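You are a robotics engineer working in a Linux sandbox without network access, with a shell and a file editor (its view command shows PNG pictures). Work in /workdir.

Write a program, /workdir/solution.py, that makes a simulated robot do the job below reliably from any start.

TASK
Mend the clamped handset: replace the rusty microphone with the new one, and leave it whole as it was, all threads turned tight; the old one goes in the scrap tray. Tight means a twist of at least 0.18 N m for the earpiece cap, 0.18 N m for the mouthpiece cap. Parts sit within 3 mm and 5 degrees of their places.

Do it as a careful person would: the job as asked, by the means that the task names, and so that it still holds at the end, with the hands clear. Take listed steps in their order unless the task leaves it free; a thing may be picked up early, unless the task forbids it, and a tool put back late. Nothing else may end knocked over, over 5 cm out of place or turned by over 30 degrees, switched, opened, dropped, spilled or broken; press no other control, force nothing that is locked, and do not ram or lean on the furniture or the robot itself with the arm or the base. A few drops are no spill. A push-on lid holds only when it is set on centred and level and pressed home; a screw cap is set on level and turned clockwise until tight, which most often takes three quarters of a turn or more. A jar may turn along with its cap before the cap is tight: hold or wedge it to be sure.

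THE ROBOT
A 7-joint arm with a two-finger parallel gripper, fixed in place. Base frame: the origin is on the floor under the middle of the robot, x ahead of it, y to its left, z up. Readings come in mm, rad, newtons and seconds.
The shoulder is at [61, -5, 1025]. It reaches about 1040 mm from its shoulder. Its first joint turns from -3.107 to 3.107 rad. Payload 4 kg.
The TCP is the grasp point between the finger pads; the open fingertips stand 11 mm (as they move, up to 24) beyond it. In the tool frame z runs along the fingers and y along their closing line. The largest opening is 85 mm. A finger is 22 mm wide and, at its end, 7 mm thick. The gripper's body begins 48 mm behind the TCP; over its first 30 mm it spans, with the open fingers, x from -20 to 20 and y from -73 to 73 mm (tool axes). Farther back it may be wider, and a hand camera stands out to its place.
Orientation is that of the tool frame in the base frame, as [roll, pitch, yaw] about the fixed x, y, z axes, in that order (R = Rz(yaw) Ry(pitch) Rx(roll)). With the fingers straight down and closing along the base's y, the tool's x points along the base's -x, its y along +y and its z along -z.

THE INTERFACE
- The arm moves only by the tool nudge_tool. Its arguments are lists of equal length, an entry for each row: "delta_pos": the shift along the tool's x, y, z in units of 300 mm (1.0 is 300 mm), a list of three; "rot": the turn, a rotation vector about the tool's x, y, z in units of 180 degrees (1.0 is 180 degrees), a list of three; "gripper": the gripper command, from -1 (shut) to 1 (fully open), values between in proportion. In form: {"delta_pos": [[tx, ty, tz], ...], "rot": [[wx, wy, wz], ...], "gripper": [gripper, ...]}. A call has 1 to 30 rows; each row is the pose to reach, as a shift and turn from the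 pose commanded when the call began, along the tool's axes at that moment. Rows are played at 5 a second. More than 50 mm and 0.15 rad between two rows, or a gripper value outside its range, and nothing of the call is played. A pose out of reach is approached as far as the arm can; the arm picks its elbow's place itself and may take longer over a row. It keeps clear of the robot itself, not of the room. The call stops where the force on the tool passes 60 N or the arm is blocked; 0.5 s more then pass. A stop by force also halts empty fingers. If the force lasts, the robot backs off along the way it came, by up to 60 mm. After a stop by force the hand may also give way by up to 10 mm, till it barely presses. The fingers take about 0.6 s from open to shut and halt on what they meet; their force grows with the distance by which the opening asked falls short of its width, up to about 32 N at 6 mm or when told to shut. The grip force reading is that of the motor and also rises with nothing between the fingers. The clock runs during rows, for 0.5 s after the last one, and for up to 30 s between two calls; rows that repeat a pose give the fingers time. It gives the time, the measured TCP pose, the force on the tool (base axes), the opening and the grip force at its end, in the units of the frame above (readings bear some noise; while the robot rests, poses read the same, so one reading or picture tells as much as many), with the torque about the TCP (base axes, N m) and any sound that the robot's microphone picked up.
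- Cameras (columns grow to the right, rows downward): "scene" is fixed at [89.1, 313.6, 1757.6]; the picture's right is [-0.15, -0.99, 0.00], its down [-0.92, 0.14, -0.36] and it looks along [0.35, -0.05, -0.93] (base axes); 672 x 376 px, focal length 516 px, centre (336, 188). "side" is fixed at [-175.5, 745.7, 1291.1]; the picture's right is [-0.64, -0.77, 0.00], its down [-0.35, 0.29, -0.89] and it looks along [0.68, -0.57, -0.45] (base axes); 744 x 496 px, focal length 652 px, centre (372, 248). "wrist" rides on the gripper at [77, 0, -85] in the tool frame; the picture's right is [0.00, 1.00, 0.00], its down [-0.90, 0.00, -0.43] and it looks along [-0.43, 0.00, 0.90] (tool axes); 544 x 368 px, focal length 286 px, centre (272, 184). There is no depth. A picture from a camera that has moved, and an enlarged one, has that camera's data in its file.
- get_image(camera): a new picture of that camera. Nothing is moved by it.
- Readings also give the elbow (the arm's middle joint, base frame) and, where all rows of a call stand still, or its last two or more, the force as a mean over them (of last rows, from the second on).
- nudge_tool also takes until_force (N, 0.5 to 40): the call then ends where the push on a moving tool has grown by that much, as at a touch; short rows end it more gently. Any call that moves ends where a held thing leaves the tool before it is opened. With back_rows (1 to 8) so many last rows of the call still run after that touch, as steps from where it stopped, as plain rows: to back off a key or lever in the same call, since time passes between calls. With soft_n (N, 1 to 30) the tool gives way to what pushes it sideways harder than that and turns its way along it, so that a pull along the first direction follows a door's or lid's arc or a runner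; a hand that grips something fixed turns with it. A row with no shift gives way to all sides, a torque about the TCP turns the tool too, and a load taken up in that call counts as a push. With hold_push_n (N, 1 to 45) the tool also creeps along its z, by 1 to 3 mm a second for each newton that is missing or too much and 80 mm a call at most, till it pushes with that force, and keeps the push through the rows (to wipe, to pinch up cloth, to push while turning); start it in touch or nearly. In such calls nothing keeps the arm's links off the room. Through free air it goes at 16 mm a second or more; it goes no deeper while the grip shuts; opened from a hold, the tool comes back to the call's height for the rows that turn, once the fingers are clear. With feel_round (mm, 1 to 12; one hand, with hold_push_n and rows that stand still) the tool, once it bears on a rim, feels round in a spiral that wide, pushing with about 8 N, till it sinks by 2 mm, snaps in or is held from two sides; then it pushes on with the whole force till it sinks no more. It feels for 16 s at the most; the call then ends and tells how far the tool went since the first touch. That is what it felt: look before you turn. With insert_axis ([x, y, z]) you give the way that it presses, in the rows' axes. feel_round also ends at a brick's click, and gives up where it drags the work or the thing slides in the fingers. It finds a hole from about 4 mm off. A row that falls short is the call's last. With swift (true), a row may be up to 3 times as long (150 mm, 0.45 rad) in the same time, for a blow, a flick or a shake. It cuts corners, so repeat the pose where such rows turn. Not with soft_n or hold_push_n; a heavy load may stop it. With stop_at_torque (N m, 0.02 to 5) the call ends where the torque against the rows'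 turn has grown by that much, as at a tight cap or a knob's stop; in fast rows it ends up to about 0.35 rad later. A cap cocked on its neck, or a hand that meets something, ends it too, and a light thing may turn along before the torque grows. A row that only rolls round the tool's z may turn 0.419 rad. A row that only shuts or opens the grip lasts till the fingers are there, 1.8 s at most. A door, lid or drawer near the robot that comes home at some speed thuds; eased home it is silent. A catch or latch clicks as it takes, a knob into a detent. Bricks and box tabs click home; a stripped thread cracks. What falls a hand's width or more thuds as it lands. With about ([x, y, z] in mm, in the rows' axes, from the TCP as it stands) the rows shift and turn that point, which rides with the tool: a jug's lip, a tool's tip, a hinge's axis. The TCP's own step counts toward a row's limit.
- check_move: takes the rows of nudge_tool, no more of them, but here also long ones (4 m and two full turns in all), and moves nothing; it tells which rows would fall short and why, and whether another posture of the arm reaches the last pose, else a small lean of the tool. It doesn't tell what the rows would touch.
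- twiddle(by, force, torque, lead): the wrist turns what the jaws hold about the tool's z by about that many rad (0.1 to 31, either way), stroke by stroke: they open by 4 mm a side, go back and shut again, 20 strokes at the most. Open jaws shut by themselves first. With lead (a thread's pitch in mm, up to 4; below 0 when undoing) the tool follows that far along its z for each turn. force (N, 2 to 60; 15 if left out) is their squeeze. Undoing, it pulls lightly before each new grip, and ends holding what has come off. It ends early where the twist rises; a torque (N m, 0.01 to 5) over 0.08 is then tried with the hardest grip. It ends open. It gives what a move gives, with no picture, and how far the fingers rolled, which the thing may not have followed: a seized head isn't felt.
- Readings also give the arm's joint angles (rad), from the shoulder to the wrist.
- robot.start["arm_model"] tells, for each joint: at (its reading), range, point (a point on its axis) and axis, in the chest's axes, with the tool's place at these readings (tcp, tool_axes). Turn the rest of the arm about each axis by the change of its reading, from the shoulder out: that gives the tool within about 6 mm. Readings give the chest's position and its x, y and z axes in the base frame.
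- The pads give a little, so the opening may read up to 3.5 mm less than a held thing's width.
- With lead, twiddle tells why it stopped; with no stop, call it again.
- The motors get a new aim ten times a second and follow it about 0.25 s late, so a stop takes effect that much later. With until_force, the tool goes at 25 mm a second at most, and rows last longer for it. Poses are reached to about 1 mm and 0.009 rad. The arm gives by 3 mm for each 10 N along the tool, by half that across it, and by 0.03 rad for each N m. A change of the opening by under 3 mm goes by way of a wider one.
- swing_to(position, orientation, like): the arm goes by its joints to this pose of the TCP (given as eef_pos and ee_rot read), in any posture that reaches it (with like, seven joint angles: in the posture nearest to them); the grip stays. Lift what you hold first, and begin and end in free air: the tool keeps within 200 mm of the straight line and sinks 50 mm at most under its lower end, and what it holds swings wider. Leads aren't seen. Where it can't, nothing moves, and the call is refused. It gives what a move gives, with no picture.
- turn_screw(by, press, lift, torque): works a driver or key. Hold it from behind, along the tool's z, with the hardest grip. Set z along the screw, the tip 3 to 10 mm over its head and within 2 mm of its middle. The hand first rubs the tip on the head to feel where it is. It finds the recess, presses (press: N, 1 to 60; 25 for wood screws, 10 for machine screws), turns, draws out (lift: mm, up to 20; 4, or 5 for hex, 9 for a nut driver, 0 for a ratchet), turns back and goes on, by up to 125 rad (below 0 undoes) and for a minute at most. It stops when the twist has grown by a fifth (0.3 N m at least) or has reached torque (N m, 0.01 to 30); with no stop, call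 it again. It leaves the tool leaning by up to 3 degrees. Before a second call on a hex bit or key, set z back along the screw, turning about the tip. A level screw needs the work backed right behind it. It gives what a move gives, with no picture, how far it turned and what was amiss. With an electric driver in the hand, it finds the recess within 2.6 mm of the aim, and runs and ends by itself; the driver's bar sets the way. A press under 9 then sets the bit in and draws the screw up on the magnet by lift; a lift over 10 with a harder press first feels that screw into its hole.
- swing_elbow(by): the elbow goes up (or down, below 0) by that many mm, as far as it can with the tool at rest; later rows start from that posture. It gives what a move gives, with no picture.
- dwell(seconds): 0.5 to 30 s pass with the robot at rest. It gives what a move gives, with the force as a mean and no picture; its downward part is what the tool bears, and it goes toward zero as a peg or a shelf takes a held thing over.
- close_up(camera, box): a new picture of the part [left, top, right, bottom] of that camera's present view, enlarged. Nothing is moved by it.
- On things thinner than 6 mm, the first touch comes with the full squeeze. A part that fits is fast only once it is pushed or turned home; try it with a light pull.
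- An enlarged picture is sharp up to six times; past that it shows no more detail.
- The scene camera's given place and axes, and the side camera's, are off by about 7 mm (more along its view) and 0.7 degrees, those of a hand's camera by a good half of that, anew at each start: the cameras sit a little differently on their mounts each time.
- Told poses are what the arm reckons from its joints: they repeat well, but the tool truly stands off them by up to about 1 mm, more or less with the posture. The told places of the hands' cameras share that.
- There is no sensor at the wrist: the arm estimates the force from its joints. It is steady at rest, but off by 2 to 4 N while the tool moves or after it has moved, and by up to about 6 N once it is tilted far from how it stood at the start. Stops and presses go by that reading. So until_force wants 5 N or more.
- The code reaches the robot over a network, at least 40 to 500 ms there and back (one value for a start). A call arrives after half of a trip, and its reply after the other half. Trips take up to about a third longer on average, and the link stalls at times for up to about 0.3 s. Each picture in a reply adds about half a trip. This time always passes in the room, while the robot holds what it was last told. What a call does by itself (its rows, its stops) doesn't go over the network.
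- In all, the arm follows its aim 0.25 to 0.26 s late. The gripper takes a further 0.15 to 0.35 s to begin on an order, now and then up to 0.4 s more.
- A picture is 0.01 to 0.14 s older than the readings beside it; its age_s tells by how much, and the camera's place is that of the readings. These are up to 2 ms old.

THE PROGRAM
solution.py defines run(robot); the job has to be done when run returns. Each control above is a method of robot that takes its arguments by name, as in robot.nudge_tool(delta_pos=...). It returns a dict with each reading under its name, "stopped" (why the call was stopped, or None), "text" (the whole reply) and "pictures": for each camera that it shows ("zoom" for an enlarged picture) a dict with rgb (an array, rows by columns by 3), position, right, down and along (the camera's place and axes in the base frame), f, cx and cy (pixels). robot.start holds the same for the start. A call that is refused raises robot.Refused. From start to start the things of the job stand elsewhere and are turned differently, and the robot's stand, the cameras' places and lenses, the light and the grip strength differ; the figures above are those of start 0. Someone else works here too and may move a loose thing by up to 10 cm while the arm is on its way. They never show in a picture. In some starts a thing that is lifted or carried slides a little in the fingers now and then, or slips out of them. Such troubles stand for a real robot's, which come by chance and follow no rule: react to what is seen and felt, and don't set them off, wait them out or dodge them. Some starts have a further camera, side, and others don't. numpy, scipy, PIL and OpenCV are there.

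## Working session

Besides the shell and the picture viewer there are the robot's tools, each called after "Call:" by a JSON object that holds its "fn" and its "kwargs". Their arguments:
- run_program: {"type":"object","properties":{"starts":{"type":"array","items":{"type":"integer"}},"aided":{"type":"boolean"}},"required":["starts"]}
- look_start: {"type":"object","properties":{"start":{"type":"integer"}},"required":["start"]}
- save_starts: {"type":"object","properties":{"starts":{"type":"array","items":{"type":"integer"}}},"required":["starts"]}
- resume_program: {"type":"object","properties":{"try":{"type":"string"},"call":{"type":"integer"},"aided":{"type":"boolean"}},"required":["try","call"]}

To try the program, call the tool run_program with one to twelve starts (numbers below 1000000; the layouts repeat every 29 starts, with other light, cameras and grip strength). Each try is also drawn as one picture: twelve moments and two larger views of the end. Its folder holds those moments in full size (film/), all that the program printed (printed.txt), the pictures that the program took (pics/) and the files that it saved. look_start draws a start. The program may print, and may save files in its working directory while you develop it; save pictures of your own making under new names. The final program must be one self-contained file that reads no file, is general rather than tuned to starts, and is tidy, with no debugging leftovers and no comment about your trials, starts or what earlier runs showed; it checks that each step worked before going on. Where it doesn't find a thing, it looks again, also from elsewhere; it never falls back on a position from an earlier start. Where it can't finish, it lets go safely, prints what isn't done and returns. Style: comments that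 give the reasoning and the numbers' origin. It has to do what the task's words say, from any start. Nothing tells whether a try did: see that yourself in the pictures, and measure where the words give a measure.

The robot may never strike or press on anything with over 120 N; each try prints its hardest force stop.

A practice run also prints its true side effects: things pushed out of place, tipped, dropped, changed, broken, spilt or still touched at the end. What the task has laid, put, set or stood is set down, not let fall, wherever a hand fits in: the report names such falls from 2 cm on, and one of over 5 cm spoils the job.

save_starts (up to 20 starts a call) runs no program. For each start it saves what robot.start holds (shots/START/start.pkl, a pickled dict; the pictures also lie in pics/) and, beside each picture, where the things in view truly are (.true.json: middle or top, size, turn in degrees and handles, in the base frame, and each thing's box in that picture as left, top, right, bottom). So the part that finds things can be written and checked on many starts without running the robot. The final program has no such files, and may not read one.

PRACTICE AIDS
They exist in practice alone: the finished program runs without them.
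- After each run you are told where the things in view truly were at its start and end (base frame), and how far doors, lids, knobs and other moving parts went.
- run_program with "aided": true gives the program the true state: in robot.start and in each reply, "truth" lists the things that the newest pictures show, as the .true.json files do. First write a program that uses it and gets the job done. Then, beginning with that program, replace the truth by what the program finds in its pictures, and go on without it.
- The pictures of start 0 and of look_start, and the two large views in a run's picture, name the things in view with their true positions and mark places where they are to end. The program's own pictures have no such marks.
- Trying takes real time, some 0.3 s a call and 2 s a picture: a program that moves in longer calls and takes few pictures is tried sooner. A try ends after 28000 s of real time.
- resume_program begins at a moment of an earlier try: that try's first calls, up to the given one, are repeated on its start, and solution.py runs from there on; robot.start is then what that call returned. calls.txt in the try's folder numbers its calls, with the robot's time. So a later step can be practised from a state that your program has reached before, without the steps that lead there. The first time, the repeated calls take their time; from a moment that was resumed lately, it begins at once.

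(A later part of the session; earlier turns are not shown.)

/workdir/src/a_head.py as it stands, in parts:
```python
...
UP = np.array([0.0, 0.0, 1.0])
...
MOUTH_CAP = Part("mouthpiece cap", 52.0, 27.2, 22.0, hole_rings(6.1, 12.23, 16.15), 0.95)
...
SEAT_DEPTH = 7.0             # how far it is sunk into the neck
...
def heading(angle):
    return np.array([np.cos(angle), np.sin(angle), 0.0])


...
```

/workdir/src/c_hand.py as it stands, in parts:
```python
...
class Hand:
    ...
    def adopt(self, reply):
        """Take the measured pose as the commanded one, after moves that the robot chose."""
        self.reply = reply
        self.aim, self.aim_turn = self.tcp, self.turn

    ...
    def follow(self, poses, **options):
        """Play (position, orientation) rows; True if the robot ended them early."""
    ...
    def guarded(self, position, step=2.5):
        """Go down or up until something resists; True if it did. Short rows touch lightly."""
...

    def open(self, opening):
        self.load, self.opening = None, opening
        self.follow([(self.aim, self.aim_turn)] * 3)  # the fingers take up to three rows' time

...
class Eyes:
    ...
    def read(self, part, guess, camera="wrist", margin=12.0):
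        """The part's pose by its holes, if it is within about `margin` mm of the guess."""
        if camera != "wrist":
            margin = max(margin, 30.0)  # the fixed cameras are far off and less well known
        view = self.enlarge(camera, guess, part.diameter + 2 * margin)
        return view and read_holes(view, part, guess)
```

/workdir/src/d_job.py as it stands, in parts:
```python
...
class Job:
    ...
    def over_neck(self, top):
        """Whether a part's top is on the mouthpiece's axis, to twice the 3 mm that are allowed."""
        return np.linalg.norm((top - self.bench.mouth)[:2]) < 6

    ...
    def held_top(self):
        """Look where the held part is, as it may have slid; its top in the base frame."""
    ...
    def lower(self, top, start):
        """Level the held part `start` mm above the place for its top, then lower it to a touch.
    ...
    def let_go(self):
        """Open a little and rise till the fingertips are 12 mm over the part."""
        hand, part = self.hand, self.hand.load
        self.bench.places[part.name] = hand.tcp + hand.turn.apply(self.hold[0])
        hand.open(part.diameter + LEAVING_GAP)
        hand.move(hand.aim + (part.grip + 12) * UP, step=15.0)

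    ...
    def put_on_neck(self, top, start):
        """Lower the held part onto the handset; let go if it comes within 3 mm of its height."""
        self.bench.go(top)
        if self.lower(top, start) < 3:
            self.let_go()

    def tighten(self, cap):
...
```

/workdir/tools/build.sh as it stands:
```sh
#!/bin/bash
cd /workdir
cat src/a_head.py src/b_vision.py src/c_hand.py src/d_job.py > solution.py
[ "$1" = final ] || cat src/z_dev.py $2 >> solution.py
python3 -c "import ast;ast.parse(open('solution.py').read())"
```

Call:
{"fn": "run_program", "kwargs": {"starts": [208,236,239,242,209,34,210,225,223,232,244,229], "aided": true}}

```text
start 208: the program ran to its end; ended at 341 s after 148 calls; force stops 0; side effects: none; picture: runs/036_start208/film.png
truly, at the start (base frame, mm): new microphone middle [551.0, 212.0, 749.0], turned -1.0 degrees; earpiece cap middle [513.0, 520.0, 802.0], turned -45.0 degrees; mouthpiece cap middle [619.0, 414.0, 803.0], turned -45.0 degrees; scrap tray top [335.0, 478.0, 744.0], turned 115.0 degrees; scrap tray middle [335.0, 478.0, 755.0], turned -65.0 degrees
truly, at the end (base frame, mm): new microphone middle [619.0, 414.0, 802.0], turned 12.0 degrees; earpiece cap middle [513.0, 520.0, 802.0], turned -47.0 degrees; mouthpiece cap middle [619.0, 414.0, 803.0], turned 16.0 degrees; rusty microphone middle [335.0, 478.0, 753.0], turned -45.0 degrees; scrap tray top [335.0, 478.0, 744.0], turned 115.0 degrees; handset leaflet middle [723.0, 656.0, 873.0], turned -29.0 degrees; scrap tray middle [335.0, 478.0, 755.0], turned -65.0 degrees; pocket router middle [378.0, 809.0, 768.0], turned -45.0 degrees; blue plug middle [295.0, 737.0, 744.0], turned -45.0 degrees; television power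 button middle [761.0, 831.0, 1060.0], slid to -0.0 (shut 0.0, open 2.0); blue lead middle [193.0, 674.0, 742.0]; blue plug middle [256.0, 776.0, 744.0], turned -45.0 degrees
truly, parts that move: television power button slides from 0 (shut) to 2 (open) mm: -0 at the start, -0 to -0 on the way, -0 at the end
t=340.9 calls=148 overlook=2 find_tray=1 search:new=1 parking_spot=2 locate:mouthpiece=7 pick_up:mouthpiece=2 lower=4 locate:rusty=2 find_rust=2 pick_up:rusty=1 locate:new=2 pick_up:new=1 tighten:mouthpiece=1 tighten:earpiece=1 locate:earpiece=2

start 236: the program ran to its end; ended at 341 s after 155 calls; force stops 0; side effects: none; picture: runs/036_start236/film.png
truly, at the start (base frame, mm): new microphone middle [515.0, 336.0, 749.0], turned 129.0 degrees; earpiece cap middle [407.0, 343.0, 802.0], turned -45.0 degrees; mouthpiece cap middle [513.0, 237.0, 803.0], turned -45.0 degrees; scrap tray top [281.0, 262.0, 744.0], turned 162.0 degrees; scrap tray middle [281.0, 262.0, 755.0], turned -18.0 degrees; handset leaflet middle [597.0, 464.0, 873.0], turned -48.0 degrees
truly, at the end (base frame, mm): new microphone middle [513.0, 237.0, 802.0], turned 120.0 degrees; earpiece cap middle [407.0, 343.0, 802.0], turned -49.0 degrees; mouthpiece cap middle [513.0, 237.0, 803.0], turned 11.0 degrees; rusty microphone middle [281.0, 263.0, 753.0], turned -45.0 degrees; scrap tray top [281.0, 262.0, 744.0], turned 162.0 degrees; handset leaflet middle [597.0, 464.0, 873.0], turned -48.0 degrees; scrap tray middle [281.0, 262.0, 755.0], turned -18.0 degrees; pocket router middle [272.0, 632.0, 768.0], turned -45.0 degrees; blue plug middle [189.0, 560.0, 744.0], turned -45.0 degrees; blue lead middle [87.0, 497.0, 742.0]; blue plug middle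 [150.0, 599.0, 744.0], turned -45.0 degrees
t=340.7 calls=155 overlook=2 find_tray=1 search:new=1 parking_spot=2 locate:mouthpiece=7 pick_up:mouthpiece=2 lower=4 locate:rusty=2 find_rust=2 pick_up:rusty=1 locate:new=2 pick_up:new=1 tighten:mouthpiece=1 tighten:earpiece=1 locate:earpiece=2

start 239: the program ran to its end; ended at 325 s after 145 calls; force stops 0; side effects: none; picture: runs/036_start239/film.png
truly, at the start (base frame, mm): new microphone middle [435.0, 106.0, 749.0], turned 169.0 degrees; earpiece cap middle [371.0, 449.0, 802.0], turned -45.0 degrees; mouthpiece cap middle [477.0, 343.0, 803.0], turned -45.0 degrees; scrap tray top [287.0, 309.0, 744.0], turned 180.0 degrees; scrap tray middle [287.0, 309.0, 755.0], turned 0.0 degrees; handset leaflet middle [507.0, 599.0, 873.0], turned -32.0 degrees
truly, at the end (base frame, mm): new microphone middle [477.0, 343.0, 802.0], turned -168.0 degrees; earpiece cap middle [371.0, 449.0, 802.0], turned -55.0 degrees; mouthpiece cap middle [477.0, 343.0, 803.0], turned -12.0 degrees; rusty microphone middle [287.0, 310.0, 753.0], turned -45.0 degrees; scrap tray top [287.0, 309.0, 744.0], turned 180.0 degrees; handset leaflet middle [507.0, 599.0, 873.0], turned -32.0 degrees; scrap tray middle [287.0, 309.0, 755.0], turned 0.0 degrees; pocket router middle [236.0, 738.0, 768.0], turned -45.0 degrees; blue plug middle [154.0, 666.0, 744.0], turned -45.0 degrees; blue lead middle [52.0, 603.0, 742.0]; blue plug middle [114.0, 706.0, 744.0], turned -45.0 degrees
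t=325.4 calls=145 overlook=2 find_tray=1 search:new=1 parking_spot=2 locate:mouthpiece=7 pick_up:mouthpiece=2 lower=4 locate:rusty=2 find_rust=2 pick_up:rusty=1 locate:new=2 pick_up:new=1 tighten:mouthpiece=1 tighten:earpiece=1 locate:earpiece=2

start 242: the program ran to its end; ended at 387 s after 160 calls; force stops 0; side effects: none; picture: runs/036_start242/film.png
truly, at the start (base frame, mm): new microphone middle [400.0, 270.0, 749.0], turned -117.0 degrees; earpiece cap middle [336.0, 484.0, 802.0], turned -45.0 degrees; mouthpiece cap middle [442.0, 378.0, 803.0], turned -45.0 degrees; scrap tray top [235.0, 374.0, 744.0], turned 158.0 degrees; scrap tray middle [235.0, 374.0, 755.0], turned -22.0 degrees
truly, at the end (base frame, mm): new microphone middle [442.0, 379.0, 802.0], turned -111.0 degrees; earpiece cap middle [336.0, 484.0, 802.0], turned -53.0 degrees; mouthpiece cap middle [442.0, 378.0, 803.0], turned -3.0 degrees; rusty microphone middle [234.0, 372.0, 753.0], turned -49.0 degrees; scrap tray top [235.0, 374.0, 744.0], turned 158.0 degrees; handset leaflet middle [457.0, 629.0, 873.0], turned -46.0 degrees; scrap tray middle [235.0, 374.0, 755.0], turned -22.0 degrees; pocket router middle [201.0, 774.0, 768.0], turned -45.0 degrees; blue plug middle [119.0, 701.0, 744.0], turned -45.0 degrees; television power button middle [584.0, 796.0, 1060.0], slid to -0.0 (shut 0.0, open 2.0); blue lead middle [16.0, 639.0, 742.0]; blue plug middle [79.0, 741.0, 744.0], turned -45.0 degrees
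truly, parts that move: television power button slides from 0 (shut) to 2 (open) mm: -0 at the start, -0 to -0 on the way, -0 at the end
t=386.6 calls=160 overlook=2 find_tray=1 search:new=1 parking_spot=2 locate:mouthpiece=7 pick_up:mouthpiece=2 lower=5 locate:rusty=2 find_rust=2 pick_up:rusty=1 locate:new=2 pick_up:new=1 tighten:mouthpiece=1 tighten:earpiece=1 locate:earpiece=2

start 209: the program ran to its end; ended at 369 s after 170 calls; force stops 0; side effects: none; picture: runs/036_start209/film.png
truly, at the start (base frame, mm): new microphone middle [474.0, 198.0, 749.0], turned 23.0 degrees; earpiece cap middle [442.0, 449.0, 802.0], turned -45.0 degrees; mouthpiece cap middle [548.0, 343.0, 803.0], turned -45.0 degrees; scrap tray top [343.0, 380.0, 744.0], turned 133.0 degrees; scrap tray middle [343.0, 380.0, 755.0], turned -47.0 degrees
truly, at the end (base frame, mm): new microphone middle [548.0, 343.0, 802.0], turned 32.0 degrees; earpiece cap middle [442.0, 449.0, 802.0], turned -47.0 degrees; mouthpiece cap middle [548.0, 343.0, 803.0], turned -15.0 degrees; rusty microphone middle [342.0, 379.0, 753.0], turned -45.0 degrees; scrap tray top [343.0, 380.0, 744.0], turned 133.0 degrees; scrap tray middle [343.0, 380.0, 755.0], turned -47.0 degrees; handset leaflet middle [647.0, 572.0, 873.0], turned -54.0 degrees; pocket router middle [307.0, 738.0, 768.0], turned -45.0 degrees; blue plug middle [225.0, 666.0, 744.0], turned -45.0 degrees; blue lead middle [122.0, 603.0, 742.0]; blue plug middle [185.0, 706.0, 744.0], turned -45.0 degrees
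t=368.9 calls=170 overlook=2 find_tray=1 search:new=1 parking_spot=2 locate:mouthpiece=8 pick_up:mouthpiece=3 lower=4 locate:rusty=2 find_rust=2 pick_up:rusty=1 locate:new=2 pick_up:new=1 search:mouthpiece=1 tighten:mouthpiece=1 tighten:earpiece=1 locate:earpiece=2

start 34: the program ran to its end; ended at 337 s after 154 calls; force stops 0; side effects: none; picture: runs/036_start34/film.png
truly, at the start (base frame, mm): new microphone middle [551.0, 212.0, 749.0], turned -1.0 degrees; earpiece cap middle [513.0, 520.0, 802.0], turned -45.0 degrees; mouthpiece cap middle [619.0, 414.0, 803.0], turned -45.0 degrees; scrap tray top [335.0, 478.0, 744.0], turned 115.0 degrees; scrap tray middle [335.0, 478.0, 755.0], turned -65.0 degrees
truly, at the end (base frame, mm): new microphone middle [618.0, 414.0, 802.0], turned 12.0 degrees; earpiece cap middle [513.0, 520.0, 802.0], turned -46.0 degrees; mouthpiece cap middle [619.0, 414.0, 803.0], turned 14.0 degrees; rusty microphone middle [335.0, 478.0, 753.0], turned -45.0 degrees; scrap tray top [335.0, 478.0, 744.0], turned 115.0 degrees; handset leaflet middle [723.0, 656.0, 873.0], turned -29.0 degrees; scrap tray middle [335.0, 478.0, 755.0], turned -65.0 degrees; pocket router middle [378.0, 809.0, 768.0], turned -45.0 degrees; blue plug middle [295.0, 737.0, 744.0], turned -45.0 degrees; television power button middle [761.0, 831.0, 1060.0], slid to -0.0 (shut 0.0, open 2.0); blue lead middle [193.0, 674.0, 742.0]; blue plug middle [256.0, 776.0, 744.0], turned -45.0 degrees
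truly, parts that move: television power button slides from 0 (shut) to 2 (open) mm: -0 at the start, -0 to -0 on the way, -0 at the end
t=337.4 calls=154 overlook=2 find_tray=1 search:new=1 parking_spot=2 locate:mouthpiece=7 pick_up:mouthpiece=2 lower=4 locate:rusty=2 find_rust=2 pick_up:rusty=1 locate:new=2 pick_up:new=1 tighten:mouthpiece=1 tighten:earpiece=1 locate:earpiece=2

start 210: the program ran to its end; ended at 327 s after 157 calls; force stops 0; side effects: none; picture: runs/036_start210/film.png
truly, at the start (base frame, mm): new microphone middle [435.0, 106.0, 749.0], turned 169.0 degrees; earpiece cap middle [371.0, 449.0, 802.0], turned -45.0 degrees; mouthpiece cap middle [477.0, 343.0, 803.0], turned -45.0 degrees; scrap tray top [287.0, 309.0, 744.0], turned 180.0 degrees; scrap tray middle [287.0, 309.0, 755.0], turned 0.0 degrees; handset leaflet middle [507.0, 599.0, 873.0], turned -32.0 degrees; blue plug middle [154.0, 666.0, 744.0], turned -45.0 degrees; blue lead middle [52.0, 603.0, 742.0]
truly, at the end (base frame, mm): new microphone middle [478.0, 343.0, 802.0], turned -170.0 degrees; earpiece cap middle [371.0, 449.0, 802.0], turned -53.0 degrees; mouthpiece cap middle [477.0, 343.0, 803.0], turned -12.0 degrees; rusty microphone middle [288.0, 309.0, 753.0], turned -45.0 degrees; scrap tray top [287.0, 309.0, 744.0], turned 180.0 degrees; handset leaflet middle [507.0, 599.0, 873.0], turned -32.0 degrees; scrap tray middle [287.0, 309.0, 755.0], turned 0.0 degrees; pocket router middle [236.0, 738.0, 768.0], turned -45.0 degrees; blue plug middle [154.0, 666.0, 744.0], turned -45.0 degrees; television power button middle [619.0, 761.0, 1060.0], slid to -0.0 (shut 0.0, open 2.0); blue lead middle [52.0, 603.0, 742.0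]; blue plug middle [114.0, 706.0, 744.0], turned -45.0 degrees
truly, parts that move: television power button slides from 0 (shut) to 2 (open) mm: -0 at the start, -0 to -0 on the way, -0 at the end
t=327.4 calls=157 overlook=2 find_tray=1 search:new=1 parking_spot=2 locate:mouthpiece=7 pick_up:mouthpiece=2 lower=4 locate:rusty=2 find_rust=2 pick_up:rusty=1 locate:new=2 pick_up:new=1 tighten:mouthpiece=1 tighten:earpiece=1 locate:earpiece=2

start 225: the program ran to its end; ended at 347 s after 179 calls; force stops 0; side effects: none; picture: runs/036_start225/film.png
truly, at the start (base frame, mm): new microphone middle [492.0, 377.0, 749.0], turned 25.0 degrees; earpiece cap middle [407.0, 343.0, 802.0], turned -45.0 degrees; mouthpiece cap middle [513.0, 237.0, 803.0], turned -45.0 degrees; scrap tray top [317.0, 195.0, 744.0], turned 130.0 degrees; blue lead middle [87.0, 497.0, 742.0]; blue plug middle [189.0, 560.0, 744.0], turned -45.0 degrees; blue plug middle [150.0, 599.0, 744.0], turned -45.0 degrees; green lead middle [-1.0, 586.0, 742.0]; green plug middle [101.0, 648.0, 744.0], turned -45.0 degrees; pocket router middle [272.0, 632.0, 768.0], turned -45.0 degrees; travel speaker middle [197.0, 699.0, 775.0], turned -45.0 degrees; green plug middle [61.0, 688.0, 744.0], turned -45.0 degrees
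truly, at the end (base frame, mm): new microphone middle [513.0, 238.0, 802.0], turned 13.0 degrees; earpiece cap middle [407.0, 343.0, 802.0], turned -48.0 degrees; mouthpiece cap middle [513.0, 237.0, 803.0], turned -17.0 degrees; rusty microphone middle [318.0, 195.0, 753.0], turned -45.0 degrees; scrap tray top [317.0, 195.0, 744.0], turned 130.0 degrees; scrap tray middle [317.0, 195.0, 755.0], turned -50.0 degrees; handset leaflet middle [634.0, 492.0, 873.0], turned -35.0 degrees; pocket router middle [272.0, 632.0, 768.0], turned -45.0 degrees; blue plug middle [189.0, 560.0, 744.0], turned -45.0 degrees; television power button middle [654.0, 654.0, 1060.0], slid to -0.0 (shut 0.0, open 2.0); blue lead middle [87.0, 497.0, 742.0]; blue plug middle [150.0, 599.0, 744.0], turned -45.0 degrees
truly, parts that move: television power button slides from 0 (shut) to 2 (open) mm: -0 at the start, -0 to -0 on the way, -0 at the end
t=346.5 calls=179 overlook=2 find_tray=1 search:new=1 parking_spot=2 locate:mouthpiece=7 pick_up:mouthpiece=2 lower=6 locate:rusty=2 find_rust=2 pick_up:rusty=1 locate:new=2 pick_up:new=1 tighten:mouthpiece=1 tighten:earpiece=1 locate:earpiece=2

start 223: the program ran to its end; ended at 387 s after 154 calls; force stops 0; side effects: none; picture: runs/036_start223/film.png
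truly, at the start (base frame, mm): new microphone middle [656.0, 268.0, 749.0], turned -104.0 degrees; earpiece cap middle [477.0, 484.0, 802.0], turned -45.0 degrees; mouthpiece cap middle [583.0, 378.0, 803.0], turned -45.0 degrees; scrap tray top [419.0, 311.0, 744.0], turned 129.0 degrees; scrap tray middle [419.0, 311.0, 755.0], turned -51.0 degrees
truly, at the end (base frame, mm): new microphone middle [584.0, 378.0, 802.0], turned -93.0 degrees; earpiece cap middle [477.0, 484.0, 802.0], turned -51.0 degrees; mouthpiece cap middle [583.0, 378.0, 803.0], turned 16.0 degrees; rusty microphone middle [420.0, 310.0, 753.0], turned -45.0 degrees; scrap tray top [419.0, 311.0, 744.0], turned 129.0 degrees; scrap tray middle [419.0, 311.0, 755.0], turned -51.0 degrees; handset leaflet middle [729.0, 649.0, 873.0], turned -41.0 degrees; pocket router middle [342.0, 774.0, 768.0], turned -45.0 degrees; blue plug middle [260.0, 701.0, 744.0], turned -45.0 degrees; television power button middle [725.0, 796.0, 1060.0], slid to -0.0 (shut 0.0, open 2.0); blue lead middle [158.0, 639.0, 742.0]; blue plug middle [220.0, 741.0, 744.0], turned -45.0 degrees
truly, parts that move: television power button slides from 0 (shut) to 2 (open) mm: -0 at the start, -0 to -0 on the way, -0 at the end
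t=386.6 calls=154 overlook=2 find_tray=1 search:new=1 parking_spot=2 locate:mouthpiece=7 pick_up:mouthpiece=2 lower=4 locate:rusty=2 find_rust=2 pick_up:rusty=1 locate:new=2 pick_up:new=1 tighten:mouthpiece=1 tighten:earpiece=1 locate:earpiece=2

start 232: the program ran to its end; ended at 351 s after 160 calls; force stops 0; side effects: none; picture: runs/036_start232/film.png
truly, at the start (base frame, mm): new microphone middle [462.0, 10.0, 749.0], turned 10.0 degrees; earpiece cap middle [407.0, 343.0, 802.0], turned -45.0 degrees; mouthpiece cap middle [513.0, 237.0, 803.0], turned -45.0 degrees; scrap tray top [315.0, 212.0, 744.0], turned 118.0 degrees; scrap tray middle [315.0, 212.0, 755.0], turned -62.0 degrees; handset leaflet middle [645.0, 569.0, 873.0], turned -46.0 degrees; television power button middle [655.0, 654.0, 1060.0], slid to -0.0 (shut 0.0, open 2.0)
truly, at the end (base frame, mm): new microphone middle [513.0, 237.0, 802.0], turned 34.0 degrees; earpiece cap middle [407.0, 343.0, 802.0], turned -50.0 degrees; mouthpiece cap middle [513.0, 237.0, 803.0], turned -7.0 degrees; rusty microphone middle [315.0, 213.0, 753.0], turned -45.0 degrees; scrap tray top [315.0, 212.0, 744.0], turned 118.0 degrees; scrap tray middle [315.0, 212.0, 755.0], turned -62.0 degrees; handset leaflet middle [645.0, 569.0, 873.0], turned -46.0 degrees; pocket router middle [272.0, 632.0, 768.0], turned -45.0 degrees; blue plug middle [189.0, 560.0, 744.0], turned -45.0 degrees; television power button middle [655.0, 654.0, 1060.0], slid to -0.0 (shut 0.0, open 2.0); blue lead middle [87.0, 497.0, 742.0]; blue plug middle [150.0, 599.0, 744.0], turned -45.0 degrees
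truly, parts that move: television power button slides from 0 (shut) to 2 (open) mm: -0 at the start, -0 to -0 on the way, -0 at the end
t=351.1 calls=160 overlook=2 find_tray=1 search:new=2 parking_spot=2 locate:mouthpiece=7 pick_up:mouthpiece=2 lower=4 locate:rusty=2 find_rust=2 pick_up:rusty=1 locate:new=3 pick_up:new=2 tighten:mouthpiece=1 tighten:earpiece=1 locate:earpiece=2

start 244: the program ran to its end; ended at 336 s after 145 calls; force stops 0; side effects: none; picture: runs/036_start244/film.png
truly, at the start (base frame, mm): new microphone middle [418.0, 211.0, 749.0], turned -127.0 degrees; earpiece cap middle [442.0, 378.0, 802.0], turned -45.0 degrees; mouthpiece cap middle [548.0, 272.0, 803.0], turned -45.0 degrees; scrap tray top [305.0, 297.0, 744.0], turned 140.0 degrees; scrap tray middle [305.0, 297.0, 755.0], turned -40.0 degrees; handset leaflet middle [596.0, 544.0, 873.0], turned -58.0 degrees; blue plug middle [225.0, 595.0, 744.0], turned -45.0 degrees; pocket router middle [307.0, 668.0, 768.0], turned -45.0 degrees; blue lead middle [122.0, 533.0, 742.0]; blue plug middle [185.0, 635.0, 744.0], turned -45.0 degrees; travel speaker middle [232.0, 734.0, 775.0], turned -45.0 degrees
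truly, at the end (base frame, mm): new microphone middle [548.0, 273.0, 802.0], turned -127.0 degrees; earpiece cap middle [442.0, 378.0, 802.0], turned -49.0 degrees; mouthpiece cap middle [548.0, 272.0, 803.0], turned -7.0 degrees; rusty microphone middle [306.0, 296.0, 753.0], turned -45.0 degrees; scrap tray top [305.0, 297.0, 744.0], turned 140.0 degrees; handset leaflet middle [596.0, 544.0, 873.0], turned -58.0 degrees; scrap tray middle [305.0, 297.0, 755.0], turned -40.0 degrees; pocket router middle [307.0, 668.0, 768.0], turned -45.0 degrees; blue plug middle [225.0, 595.0, 744.0], turned -45.0 degrees; television power button middle [690.0, 690.0, 1060.0], slid to -0.0 (shut 0.0, open 2.0); blue lead middle [122.0, 533.0, 742.0]; blue plug middle [185.0, 635.0, 744.0], turned -45.0 degrees
truly, parts that move: television power button slides from 0 (shut) to 2 (open) mm: -0 at the start, -0 to -0 on the way, -0 at the end
t=336.1 calls=145 overlook=2 find_tray=1 search:new=1 parking_spot=2 locate:mouthpiece=7 pick_up:mouthpiece=2 lower=4 locate:rusty=2 find_rust=2 pick_up:rusty=1 locate:new=2 pick_up:new=1 tighten:mouthpiece=1 tighten:earpiece=1 locate:earpiece=2

start 229: the program ran to its end; ended at 355 s after 146 calls; force stops 0; side effects: none; picture: runs/036_start229/film.png
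truly, at the start (base frame, mm): new microphone middle [612.0, 102.0, 749.0], turned 27.0 degrees; earpiece cap middle [477.0, 343.0, 802.0], turned -45.0 degrees; mouthpiece cap middle [583.0, 237.0, 803.0], turned -45.0 degrees; scrap tray top [414.0, 196.0, 744.0], turned 168.0 degrees; blue lead middle [158.0, 497.0, 742.0]; blue plug middle [260.0, 560.0, 744.0], turned -45.0 degrees; blue plug middle [220.0, 599.0, 744.0], turned -45.0 degrees; scrap tray middle [414.0, 196.0, 755.0], turned -12.0 degrees; pocket router middle [342.0, 632.0, 768.0], turned -45.0 degrees; green lead middle [70.0, 586.0, 742.0]; green plug middle [172.0, 648.0, 744.0], turned -45.0 degrees; travel speaker middle [267.0, 699.0, 775.0], turned -45.0 degrees; green plug middle [132.0, 688.0, 744.0], turned -45.0 degrees
truly, at the end (base frame, mm): new microphone middle [583.0, 237.0, 802.0], turned 40.0 degrees; earpiece cap middle [477.0, 343.0, 802.0], turned -49.0 degrees; mouthpiece cap middle [583.0, 237.0, 803.0], turned -22.0 degrees; rusty microphone middle [415.0, 195.0, 753.0], turned -45.0 degrees; scrap tray top [415.0, 196.0, 744.0], turned 168.0 degrees; scrap tray middle [415.0, 196.0, 755.0], turned -12.0 degrees; handset leaflet middle [733.0, 504.0, 873.0], turned -34.0 degrees; pocket router middle [342.0, 632.0, 768.0], turned -45.0 degrees; blue plug middle [260.0, 560.0, 744.0], turned -45.0 degrees; television power button middle [725.0, 654.0, 1060.0], slid to -0.0 (shut 0.0, open 2.0); blue lead middle [158.0, 497.0, 742.0]; blue plug middle [220.0, 599.0, 744.0], turned -45.0 degrees
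truly, parts that move: television power button slides from 0 (shut) to 2 (open) mm: -0 at the start, -0 to -0 on the way, -0 at the end
t=354.8 calls=146 overlook=2 find_tray=1 search:new=1 parking_spot=2 locate:mouthpiece=7 pick_up:mouthpiece=2 lower=4 locate:rusty=2 find_rust=2 pick_up:rusty=1 locate:new=2 pick_up:new=1 tighten:mouthpiece=1 tighten:earpiece=1 locate:earpiece=2
```

```bash
cd /workdir && cp solution.py /tmp/dev_v2.py; for r in 036_start225 036_start242 030_start120; do echo == $r; grep -E "< lower" runs/$r/log.txt | tr '\n' ' '; echo; done; awk '/> lower/{n++} n>=3 && n<=5' runs/036_start225/log.txt | grep -v close_up | sed -E 's/ q\[[^]]*\]//; s/ Tz[-0-9.]+//; s/array//g' | cut -c1-170 | head -42
```

```text
== 036_start225
  < lower -0.04665610679285237   < lower 0.10004029237074974   < lower 1.035277944943914   < lower 4.04156979462357   < lower 4.0667533244745755   < lower -0.328162768983816 
== 036_start242
  < lower 0.47538068807205036   < lower -0.19959818706968235   < lower 0.9095998212593486   < lower 4.171936208481384   < lower 0.1255497721691654 
== 030_start120
  < lower 0.5666053170975829   < lower 0.19995114584799012   < lower 0.27466812086299797   < lower 4.226745836972782   < lower 4.2960052939939715   < lower -0.19674294963840566 
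  > lower
      read new microphone [513.31 237.43 854.98] -> (([512.94, 237.76, 855.22]), ([-0.04, -0.34]), 12.8, 19)
   #94 nudge t178.9 p[513.9, 237.6, 833.4] y-3.058 w35.6 g44.7 Fz1.4   
      TRUE new microphone [514.0, 237.0, 813.0] 13.0 0
      TRUE new microphone [513.0, 238.0, 813.0] 13.0 0
      read new microphone [513.92 237.9  822.02] -> (([513.85, 238.03, 821.43]), ([0.18, 0.09]), 12.8, 19)
   #96 nudge t181.1 p[512.8, 237.2, 823.8] y-3.056 w35.6 g44.6 Fz3.6 {'until_force': 6.0} stopped in row 7: the force on the tool changed by as much as was asked; the com
      TRUE new microphone [513.0, 237.0, 803.0] 13.0 0
   #97 nudge t182.2 p[513.3, 237.8, 823.6] y-3.058 w35.6 g44.5 Fz2.7 {'until_force': 6.0} stopped in row 3: the force on the tool changed by as much as was asked; the com
      TRUE new microphone [513.0, 238.0, 803.0] 13.0 0
      read new microphone [513.21 238.22 811.63] -> (([513.44, 238.04, 811.91]), ([0.24, 0.11]), 12.8, 19)
  < lower 1.035277944943914
   #99 nudge t184.0 p[513.3, 237.8, 823.6] y-3.058 w50.5 g0.1 Fz1.8   
      TRUE new microphone [513.0, 238.0, 802.0] 13.0 0
   #100 nudge t185.2 p[513.7, 237.6, 846.8] y-3.058 w50.5 g0.1 Fz0.4   
  > locate:new
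   #101 nudge t186.3 p[513.2, 237.4, 866.9] y-3.058 w50.5 g0.0 Fz-0.3   
      read new microphone [513.44 238.04 811.91] -> (([513.07, 238.14, 811.  ]), ([-0.03, -0.14]), 13.0, 19)
  < locate:new (([513.07, 238.14, 811.  ]), ([-0., -0.,  1.]))
Done: seat the new microphone
  > locate:mouthpiece
   #103 nudge t188.3 p[457.6, 114.9, 866.8] y3.044 w50.5 g0.1 Fz2.5   
      read mouthpiece cap [457.77 114.93 767.14] -> (([457.92, 114.8 , 767.42]), ([-0.05, -0.12]), 15.1, 37)
  < locate:mouthpiece (([457.92, 114.8 , 767.42]), ([-0., -0.,  1.]))
   #105 get_image {'camera': 'wrist'}
  > pick_up:mouthpiece
   #106 nudge t190.6 p[458.0, 114.7, 797.9] y3.035 w74.4 g0.0 Fz2.7   
      read mouthpiece cap [457.92 114.8  767.42] -> (([457.95, 114.59, 767.1 ]), ([-0.1 , -0.14]), 15.0, 37)
   #108 nudge t193.0 p[458.2, 113.7, 766.9] y3.035 w74.4 g0.0 Fz3.0 {'until_force': 6.0}  
   #109 nudge t194.0 p[458.1, 113.9, 766.2] y3.035 w74.4 g0.0 Fz3.0   
   #110 nudge t194.9 p[458.8, 114.7, 765.1] y3.035 w74.4 g0.1 Fz2.9   
   #111 nudge t195.9 p[457.8, 115.2, 766.4] y3.035 w74.4 g0.0 Fz1.3   
   #112 nudge t196.9 p[457.5, 114.3, 766.4] y3.034 w74.4 g0.1 Fz1.4   
   #113 nudge t198.5 p[457.5, 114.3, 766.5] y3.035 w52.1 g44.5 Fz1.8   
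      TRUE mouthpiece cap [458.0, 114.0, 754.0] 15.0 0
  < pick_up:mouthpiece True
   #114 nudge t200.7 p[513.7, 238.1, 866.7] y-3.06 w52.1 g44.5 Fz1.6   
      TRUE mouthpiece cap [514.0, 238.0, 854.0] 26.0 0
  > lower
      read mouthpiece cap [514.11 238.13 867.4 ] -> (([513.97, 238.47, 867.18]), ([ 0.15, -0.05]), 25.9, 37)
   #116 nudge t201.8 p[512.6, 237.3, 842.0] y-3.059 w52.1 g45.1 Fz2.6   
      TRUE mouthpiece cap [513.0, 237.0, 829.0] 26.0 0
```

```bash
cd /workdir && awk '/> lower/{n++} n>=4' runs/036_start225/log.txt | grep -v close_up | sed -E 's/ q\[[^]]*\]//; s/ Tz[-0-9.]+//; s/array//g; s/: the force on the tool.*//; s/\{.until_force.: 6.0\}/UF/; s/mouthpiece cap/cap/' | cut -c1-130 | sed -n 5,44p; echo; grep -h -B0 "< lower" runs/03[056]_*/log.txt | awk '{printf "%.1f\n",$3}' | sort -n | uniq -c | awk '{printf "%s×%s ",$2,$1}'
```

```text
      read cap [512.87 237.67 842.48] -> (([513.22, 237.63, 842.85]), ([-0.33,  0.18]), 25.9, 37)
   #118 nudge t204.4 p[513.5, 237.3, 826.5] y-3.059 w52.1 g45.1 Fz2.8 UF stopped in row 9
      TRUE cap [514.0, 237.0, 814.0] 26.0 0
   #119 nudge t205.6 p[513.3, 237.4, 826.4] y-3.059 w52.1 g44.8 Fz2.2 UF stopped in row 3
      read cap [513.92 237.73 827.25] -> (([514.  , 237.79, 827.11]), ([-0.19,  0.18]), 25.8, 37)
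  < lower 4.04156979462357
   #121 nudge t207.1 p[513.7, 237.8, 867.0] y-3.059 w52.1 g44.6 Fz0.3   
      TRUE cap [514.0, 238.0, 854.0] 26.0 0
  > lower
      read cap [514.41 238.19 867.71] -> (([514.41, 238.18, 867.5 ]), ([ 0.3 , -0.05]), 25.9, 37)
   #123 nudge t208.3 p[512.1, 238.1, 842.4] y-3.059 w52.1 g44.7 Fz0.9   
      TRUE cap [512.0, 238.0, 830.0] 26.0 0
      read cap [512.81 238.48 842.9 ] -> (([512.48, 238.36, 843.28]), ([-0.02, -0.52]), 25.9, 37)
   #125 nudge t209.4 p[513.0, 237.7, 842.5] y-3.059 w52.1 g44.3 Fz2.1   
      TRUE cap [513.0, 238.0, 830.0] 26.0 0
      read cap [513.38 237.96 843.38] -> (([513.52, 237.92, 843.21]), ([-0.04, -0.49]), 25.8, 37)
   #127 nudge t212.0 p[513.5, 237.6, 826.6] y-3.059 w52.1 g45.0 Fz3.8 UF stopped in row 9
      TRUE cap [514.0, 238.0, 814.0] 26.0 0
   #128 nudge t213.2 p[513.3, 237.4, 826.5] y-3.059 w52.1 g44.4 Fz3.4 UF stopped in row 3
      TRUE cap [514.0, 237.0, 814.0] 26.0 0
      read cap [513.82 237.62 827.21] -> (([513.96, 237.7 , 827.14]), ([ 0.18, -0.45]), 25.8, 37)
  < lower 4.0667533244745755
   #130 nudge t214.8 p[513.5, 238.7, 867.4] y-3.058 w52.1 g44.7 Fz1.2   
      TRUE cap [514.0, 238.0, 855.0] 26.0 1
  > lower
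      read cap [514.16 239.   868.04] -> (([514.05, 238.76, 868.16]), ([ 0.5 , -0.06]), 25.8, 37)
   #132 nudge t215.9 p[512.6, 239.1, 842.4] y-3.058 w52.1 g44.7 Fz2.5   
      TRUE cap [513.0, 239.0, 830.0] 26.0 0
      read cap [513.15 239.17 843.17] -> (([513.64, 239.42, 843.06]), ([0.11, 0.23]), 25.8, 37)
   #134 nudge t217.1 p[512.9, 237.6, 842.3] y-3.058 w52.1 g44.5 Fz2.6   
      TRUE cap [513.0, 237.0, 830.0] 26.0 0
      read cap [513.94 237.92 842.96] -> (([513.63, 238.01, 843.03]), ([0.12, 0.24]), 25.8, 37)
   #136 nudge t219.6 p[513.3, 237.1, 825.9] y-3.058 w52.1 g44.2 Fz2.2 UF stopped in row 8
      TRUE cap [514.0, 237.0, 813.0] 26.0 0
   #137 nudge t220.8 p[512.3, 237.0, 821.9] y-3.058 w52.1 g44.5 Fz0.4 UF stopped in row 3
      TRUE cap [513.0, 237.0, 809.0] 26.0 0
   #138 nudge t221.9 p[512.7, 237.0, 821.9] y-3.058 w52.1 g44.5 Fz1.8 UF stopped in row 3
      read cap [513.43 237.41 822.63] -> (([513.33, 237.41, 822.75]), ([-0.14, -0.12]), 25.6, 37)
  < lower -0.328162768983816
   #140 nudge t223.7 p[512.7, 237.0, 821.9] y-3.058 w65.7 g0.1 Fz0.9   

-1.4×1 -0.5×1 -0.4×3 -0.3×5 -0.2×4 -0.1×12 -0.0×8 0.0×128 0.1×17 0.2×8 0.3×13 0.4×12 0.5×7 0.6×5 0.7×2 0.8×1 0.9×1 1.0×1 1.2×1 1.3×1 1.9×1 2.9×1 4.0×1 4.1×1 4.2×2 4.3×1 4.4×1 7.1×1 7.4×1 
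```

```bash
cd /workdir && python3 - <<'EOF'
p='src/c_hand.py'; s=open(p).read()
old='''    def open(self, opening):'''
new='''    def feel_in(self):
        """Feel round, pressing lightly, till a part that bears on a rim sinks past it."""
        self.follow([(self.aim, self.aim_turn)] * 3, hold_push_n=8.0, feel_round=2.5)
        self.adopt(self.reply)

    def open(self, opening):'''
assert s.count(old)==1; open(p,'w').write(s.replace(old,new))
p='src/d_job.py'; s=open(p).read()
old='''        if self.lower(top, start) < 3:
            self.let_go()
'''
new='''        excess = self.lower(top, start)
        if 3 <= excess < SEAT_DEPTH + 2:  # it bears on the neck's rim: there is little play
            self.hand.feel_in()
            excess = (self.held_top() - top)[2]
        if excess < 3:
            self.let_go()
'''
assert s.count(old)==1; open(p,'w').write(s.replace(old,new))
EOF
cat > src/z_bias.py <<'EOF'

# ---- development: a biased aim at the neck, and no side camera
_lower = Job.lower
def _biased(self, top, start):
    if self.over_neck(top):
        a = self.hand.robot.start['eef_pos'][1]
        top = top + (1.3 if self.hand.load is MOUTH_CAP else 2.0) * heading(a)
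    return _lower(self, top, start)
Job.lower = _biased
_run2 = run
def run(robot):
    robot.start['pictures'].pop('side', None)
    _run2(robot)
EOF
tools/build.sh dev src/z_bias.py
```

```text
(no output)
```

Call:
{"fn": "run_program", "kwargs": {"starts": [225,120,121,118], "aided": true}}

```text
start 225: the program ran to its end; ended at 366 s after 183 calls; force stops 0; side effects: none; picture: runs/037_start225/film.png
truly, at the start (base frame, mm): new microphone middle [492.0, 377.0, 749.0], turned 25.0 degrees; earpiece cap middle [407.0, 343.0, 802.0], turned -45.0 degrees; mouthpiece cap middle [513.0, 237.0, 803.0], turned -45.0 degrees; scrap tray top [317.0, 195.0, 744.0], turned 130.0 degrees; blue lead middle [87.0, 497.0, 742.0]; blue plug middle [189.0, 560.0, 744.0], turned -45.0 degrees; blue plug middle [150.0, 599.0, 744.0], turned -45.0 degrees; green lead middle [-1.0, 586.0, 742.0]; green plug middle [101.0, 648.0, 744.0], turned -45.0 degrees; pocket router middle [272.0, 632.0, 768.0], turned -45.0 degrees; travel speaker middle [197.0, 699.0, 775.0], turned -45.0 degrees; green plug middle [61.0, 688.0, 744.0], turned -45.0 degrees
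truly, at the end (base frame, mm): new microphone middle [513.0, 237.0, 802.0], turned 13.0 degrees; earpiece cap middle [407.0, 343.0, 802.0], turned -48.0 degrees; mouthpiece cap middle [513.0, 237.0, 803.0], turned 14.0 degrees; rusty microphone middle [316.0, 196.0, 753.0], turned -45.0 degrees; scrap tray top [317.0, 195.0, 744.0], turned 130.0 degrees; scrap tray middle [317.0, 195.0, 755.0], turned -50.0 degrees; handset leaflet middle [634.0, 492.0, 873.0], turned -35.0 degrees; pocket router middle [272.0, 632.0, 768.0], turned -45.0 degrees; blue plug middle [189.0, 560.0, 744.0], turned -45.0 degrees; television power button middle [654.0, 654.0, 1060.0], slid to -0.0 (shut 0.0, open 2.0); blue lead middle [87.0, 497.0, 742.0]; blue plug middle [150.0, 599.0, 744.0], turned -45.0 degrees
truly, parts that move: television power button slides from 0 (shut) to 2 (open) mm: -0 at the start, -0 to -0 on the way, -0 at the end
t=366.4 calls=183 overlook=2 find_tray=1 search:new=1 parking_spot=2 locate:mouthpiece=8 pick_up:mouthpiece=3 lower=4 locate:rusty=2 find_rust=2 pick_up:rusty=1 locate:new=2 pick_up:new=1 search:mouthpiece=1 tighten:mouthpiece=1 tighten:earpiece=1 locate:earpiece=2

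start 120: the program ran to its end; ended at 369 s after 178 calls; force stops 0; side effects: none; picture: runs/037_start120/film.png
truly, at the start (base frame, mm): new microphone middle [515.0, 336.0, 749.0], turned 129.0 degrees; earpiece cap middle [407.0, 343.0, 802.0], turned -45.0 degrees; mouthpiece cap middle [513.0, 237.0, 803.0], turned -45.0 degrees; scrap tray top [281.0, 262.0, 744.0], turned 162.0 degrees; blue lead middle [87.0, 497.0, 742.0]; blue plug middle [189.0, 560.0, 744.0], turned -45.0 degrees; blue plug middle [150.0, 599.0, 744.0], turned -45.0 degrees; pocket router middle [272.0, 632.0, 768.0], turned -45.0 degrees; green lead middle [-1.0, 586.0, 742.0]; scrap tray middle [281.0, 262.0, 755.0], turned -18.0 degrees; green plug middle [101.0, 648.0, 744.0], turned -45.0 degrees; travel speaker middle [197.0, 699.0, 775.0], turned -45.0 degrees; green plug middle [61.0, 688.0, 744.0], turned -45.0 degrees
truly, at the end (base frame, mm): new microphone middle [512.0, 236.0, 802.0], turned 120.0 degrees; earpiece cap middle [407.0, 343.0, 802.0], turned -50.0 degrees; mouthpiece cap middle [513.0, 237.0, 803.0], turned 10.0 degrees; rusty microphone middle [280.0, 261.0, 753.0], turned -46.0 degrees; scrap tray top [281.0, 262.0, 744.0], turned 162.0 degrees; handset leaflet middle [597.0, 464.0, 873.0], turned -48.0 degrees; scrap tray middle [281.0, 262.0, 755.0], turned -18.0 degrees; pocket router middle [272.0, 632.0, 768.0], turned -45.0 degrees; blue plug middle [189.0, 560.0, 744.0], turned -45.0 degrees; blue lead middle [87.0, 497.0, 742.0]; blue plug middle [150.0, 599.0, 744.0], turned -45.0 degrees
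t=369.2 calls=178 overlook=3 find_tray=1 search:new=1 parking_spot=2 locate:mouthpiece=7 pick_up:mouthpiece=2 lower=4 locate:rusty=2 find_rust=2 pick_up:rusty=1 locate:new=2 pick_up:new=1 tighten:mouthpiece=1 tighten:earpiece=1 locate:earpiece=2

start 121: the program ran to its end; ended at 390 s after 171 calls; force stops 0; side effects: none; picture: runs/037_start121/film.png
truly, at the start (base frame, mm): new microphone middle [551.0, 212.0, 749.0], turned -1.0 degrees; earpiece cap middle [513.0, 520.0, 802.0], turned -45.0 degrees; mouthpiece cap middle [619.0, 414.0, 803.0], turned -45.0 degrees; scrap tray top [335.0, 478.0, 744.0], turned 115.0 degrees; scrap tray middle [335.0, 478.0, 755.0], turned -65.0 degrees
truly, at the end (base frame, mm): new microphone middle [618.0, 413.0, 802.0], turned 8.0 degrees; earpiece cap middle [513.0, 520.0, 802.0], turned -49.0 degrees; mouthpiece cap middle [619.0, 414.0, 803.0], turned 15.0 degrees; rusty microphone middle [335.0, 479.0, 753.0], turned -45.0 degrees; scrap tray top [335.0, 478.0, 744.0], turned 115.0 degrees; handset leaflet middle [723.0, 656.0, 873.0], turned -29.0 degrees; scrap tray middle [335.0, 478.0, 755.0], turned -65.0 degrees; pocket router middle [378.0, 809.0, 768.0], turned -45.0 degrees; blue plug middle [295.0, 737.0, 744.0], turned -45.0 degrees; television power button middle [761.0, 831.0, 1060.0], slid to -0.0 (shut 0.0, open 2.0); blue lead middle [193.0, 674.0, 742.0]; blue plug middle [256.0, 776.0, 744.0], turned -45.0 degrees
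truly, parts that move: television power button slides from 0 (shut) to 2 (open) mm: -0 at the start, -0 to -0 on the way, -0 at the end
t=389.4 calls=171 overlook=2 find_tray=1 search:new=2 parking_spot=2 locate:mouthpiece=7 pick_up:mouthpiece=2 lower=4 locate:rusty=2 find_rust=2 pick_up:rusty=1 locate:new=3 pick_up:new=2 tighten:mouthpiece=1 tighten:earpiece=1 locate:earpiece=2

start 118: the program ran to its end; ended at 324 s after 166 calls; force stops 0; side effects: none; picture: runs/037_start118/film.png
truly, at the start (base frame, mm): new microphone middle [506.0, 419.0, 749.0], turned -170.0 degrees; earpiece cap middle [407.0, 414.0, 802.0], turned -45.0 degrees; mouthpiece cap middle [513.0, 308.0, 803.0], turned -45.0 degrees; scrap tray top [417.0, 196.0, 744.0], turned 111.0 degrees; blue lead middle [87.0, 568.0, 742.0]; blue plug middle [189.0, 631.0, 744.0], turned -45.0 degrees; scrap tray middle [417.0, 196.0, 755.0], turned -69.0 degrees; pocket router middle [272.0, 703.0, 768.0], turned -45.0 degrees; blue plug middle [150.0, 670.0, 744.0], turned -45.0 degrees; handset leaflet middle [595.0, 539.0, 873.0], turned -42.0 degrees
truly, at the end (base frame, mm): new microphone middle [513.0, 307.0, 802.0], turned -175.0 degrees; earpiece cap middle [407.0, 414.0, 802.0], turned -49.0 degrees; mouthpiece cap middle [513.0, 308.0, 803.0], turned -25.0 degrees; rusty microphone middle [417.0, 198.0, 753.0], turned -44.0 degrees; scrap tray top [417.0, 196.0, 744.0], turned 111.0 degrees; handset leaflet middle [595.0, 539.0, 873.0], turned -42.0 degrees; scrap tray middle [417.0, 196.0, 755.0], turned -69.0 degrees; pocket router middle [272.0, 703.0, 768.0], turned -45.0 degrees; blue plug middle [189.0, 631.0, 744.0], turned -45.0 degrees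; blue lead middle [87.0, 568.0, 742.0]; blue plug middle [150.0, 670.0, 744.0], turned -45.0 degrees
t=324.2 calls=166 overlook=3 find_tray=1 search:new=1 parking_spot=2 locate:mouthpiece=7 pick_up:mouthpiece=2 lower=4 locate:rusty=2 find_rust=2 pick_up:rusty=1 locate:new=2 pick_up:new=1 tighten:mouthpiece=1 tighten:earpiece=1 locate:earpiece=2
```

```bash
cd /workdir; for s in 225 120 121 118; do echo == $s; grep -B1 -A6 "feel_round" runs/037_start$s/log.txt | grep -v -E "close_up|read |> locate" | sed -E 's/ q\[[^]]*\]//; s/ Tz[-0-9.]+//; s/array//g; s/mouthpiece cap/cap/; s/\{.hold_push_n[^}]*\}/FEEL/' | cut -c1-210; done
```

```text
== 225
  < lower 5.9994715415163
   #107 nudge t187.6 p[514.4, 236.8, 823.8] y-3.056 w35.6 g45.0 Fz1.8 FEEL stopped in row 3: it sank and bears again, or is held from two sides; the commanded pose i 
      TEXT the tool went since the first touch: [-0.3, 0.1, -6.0]
      TRUE new microphone [513.0, 237.0, 802.0] 13.0 0
   #109 nudge t189.4 p[514.4, 236.8, 823.8] y-3.056 w50.5 g0.0 Fz1.2   
   #110 nudge t190.6 p[514.3, 236.9, 847.3] y-3.056 w50.5 g0.1 Fz0.6   
--
  < lower 4.295972024827506
   #143 nudge t238.9 p[513.8, 237.9, 822.2] y0.669 w51.5 g43.8 Fz11.5 FEEL  
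      TEXT the tool went since the first touch: [-0.5, 1.0, -4.6]
      TRUE cap [513.0, 237.0, 809.0] 30.0 0
   #145 nudge t241.0 p[513.8, 237.9, 822.2] y0.669 w66.7 g0.0 Fz1.2   
   #146 nudge t242.4 p[510.7, 238.4, 850.9] y0.66 w66.7 g0.0 Fz0.4   
== 120
  < lower 6.873750090045178
   #115 nudge t196.6 p[512.5, 236.5, 823.5] y0.611 w35.6 g43.5 Fz1.7 FEEL stopped in row 3: it sank and bears again, or is held from two sides; the commanded pose i 
      TEXT the tool went since the first touch: [0.0, -2.8, -6.9]
      TRUE new microphone [512.0, 236.0, 802.0] 120.0 0
   #117 nudge t198.4 p[512.5, 236.5, 823.5] y0.611 w50.5 g0.0 Fz0.8   
   #118 nudge t199.7 p[512.2, 236.9, 846.1] y0.611 w50.5 g0.1 Fz0.5   
--
  < lower 4.264739802564236
   #141 nudge t242.8 p[512.5, 237.2, 822.5] y3.058 w52.4 g44.0 Fz0.9 FEEL stopped in row 3: it sank and bears again, or is held from two sides; the commanded pose i 
      TEXT the tool went since the first touch: [0.6, -1.1, -4.2]
      TRUE cap [513.0, 237.0, 809.0] 29.0 0
   #143 nudge t244.6 p[512.5, 237.2, 822.5] y3.058 w66.0 g0.0 Fz-0.2   
   #144 nudge t246.1 p[512.5, 237.4, 856.6] y3.058 w66.0 g0.0 Fz-0.9   
== 121
  < lower 4.262382001619471
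   #131 nudge t245.9 p[619.2, 414.1, 822.9] y-0.152 w52.0 g34.6 Fz0.4 FEEL stopped in row 3: it sank and bears again, or is held from two sides; the commanded pose i 
      TEXT the tool went since the first touch: [0.8, -1.0, -4.4]
      TRUE cap [619.0, 414.0, 809.0] 27.0 0
   #133 nudge t248.1 p[619.1, 414.1, 822.8] y-0.15 w66.0 g0.1 Fz0.0   
   #134 nudge t249.6 p[619.3, 413.9, 856.7] y-0.15 w66.0 g0.2 Fz-2.2   
== 118
  < lower 6.711942112903671
   #104 nudge t164.8 p[514.9, 306.6, 823.0] y-2.248 w35.7 g41.2 Fz2.0 FEEL stopped in row 3: it sank and bears again, or is held from two sides; the commanded pose i 
      TEXT the tool went since the first touch: [-0.5, 1.2, -6.2]
      TRUE new microphone [513.0, 307.0, 803.0] -175.0 0
   #106 nudge t166.5 p[514.9, 306.6, 823.0] y-2.248 w50.4 g0.1 Fz0.7   
      TRUE new microphone [513.0, 307.0, 802.0] -175.0 0
```

```bash
cd /workdir && python3 - <<'EOF'
p='src/c_hand.py'; s=open(p).read()
old='''feel_round=2.5)
        self.adopt(self.reply)
'''
new='''feel_round=2.5)
        self.adopt(self.reply)
        self.guarded(self.aim - 5 * UP)  # end on a plain touch, after which the arm stops pushing
'''
assert s.count(old)==1; open(p,'w').write(s.replace(old,new))
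EOF
tools/build.sh dev src/z_bias.py
```

```text
(no output)
```

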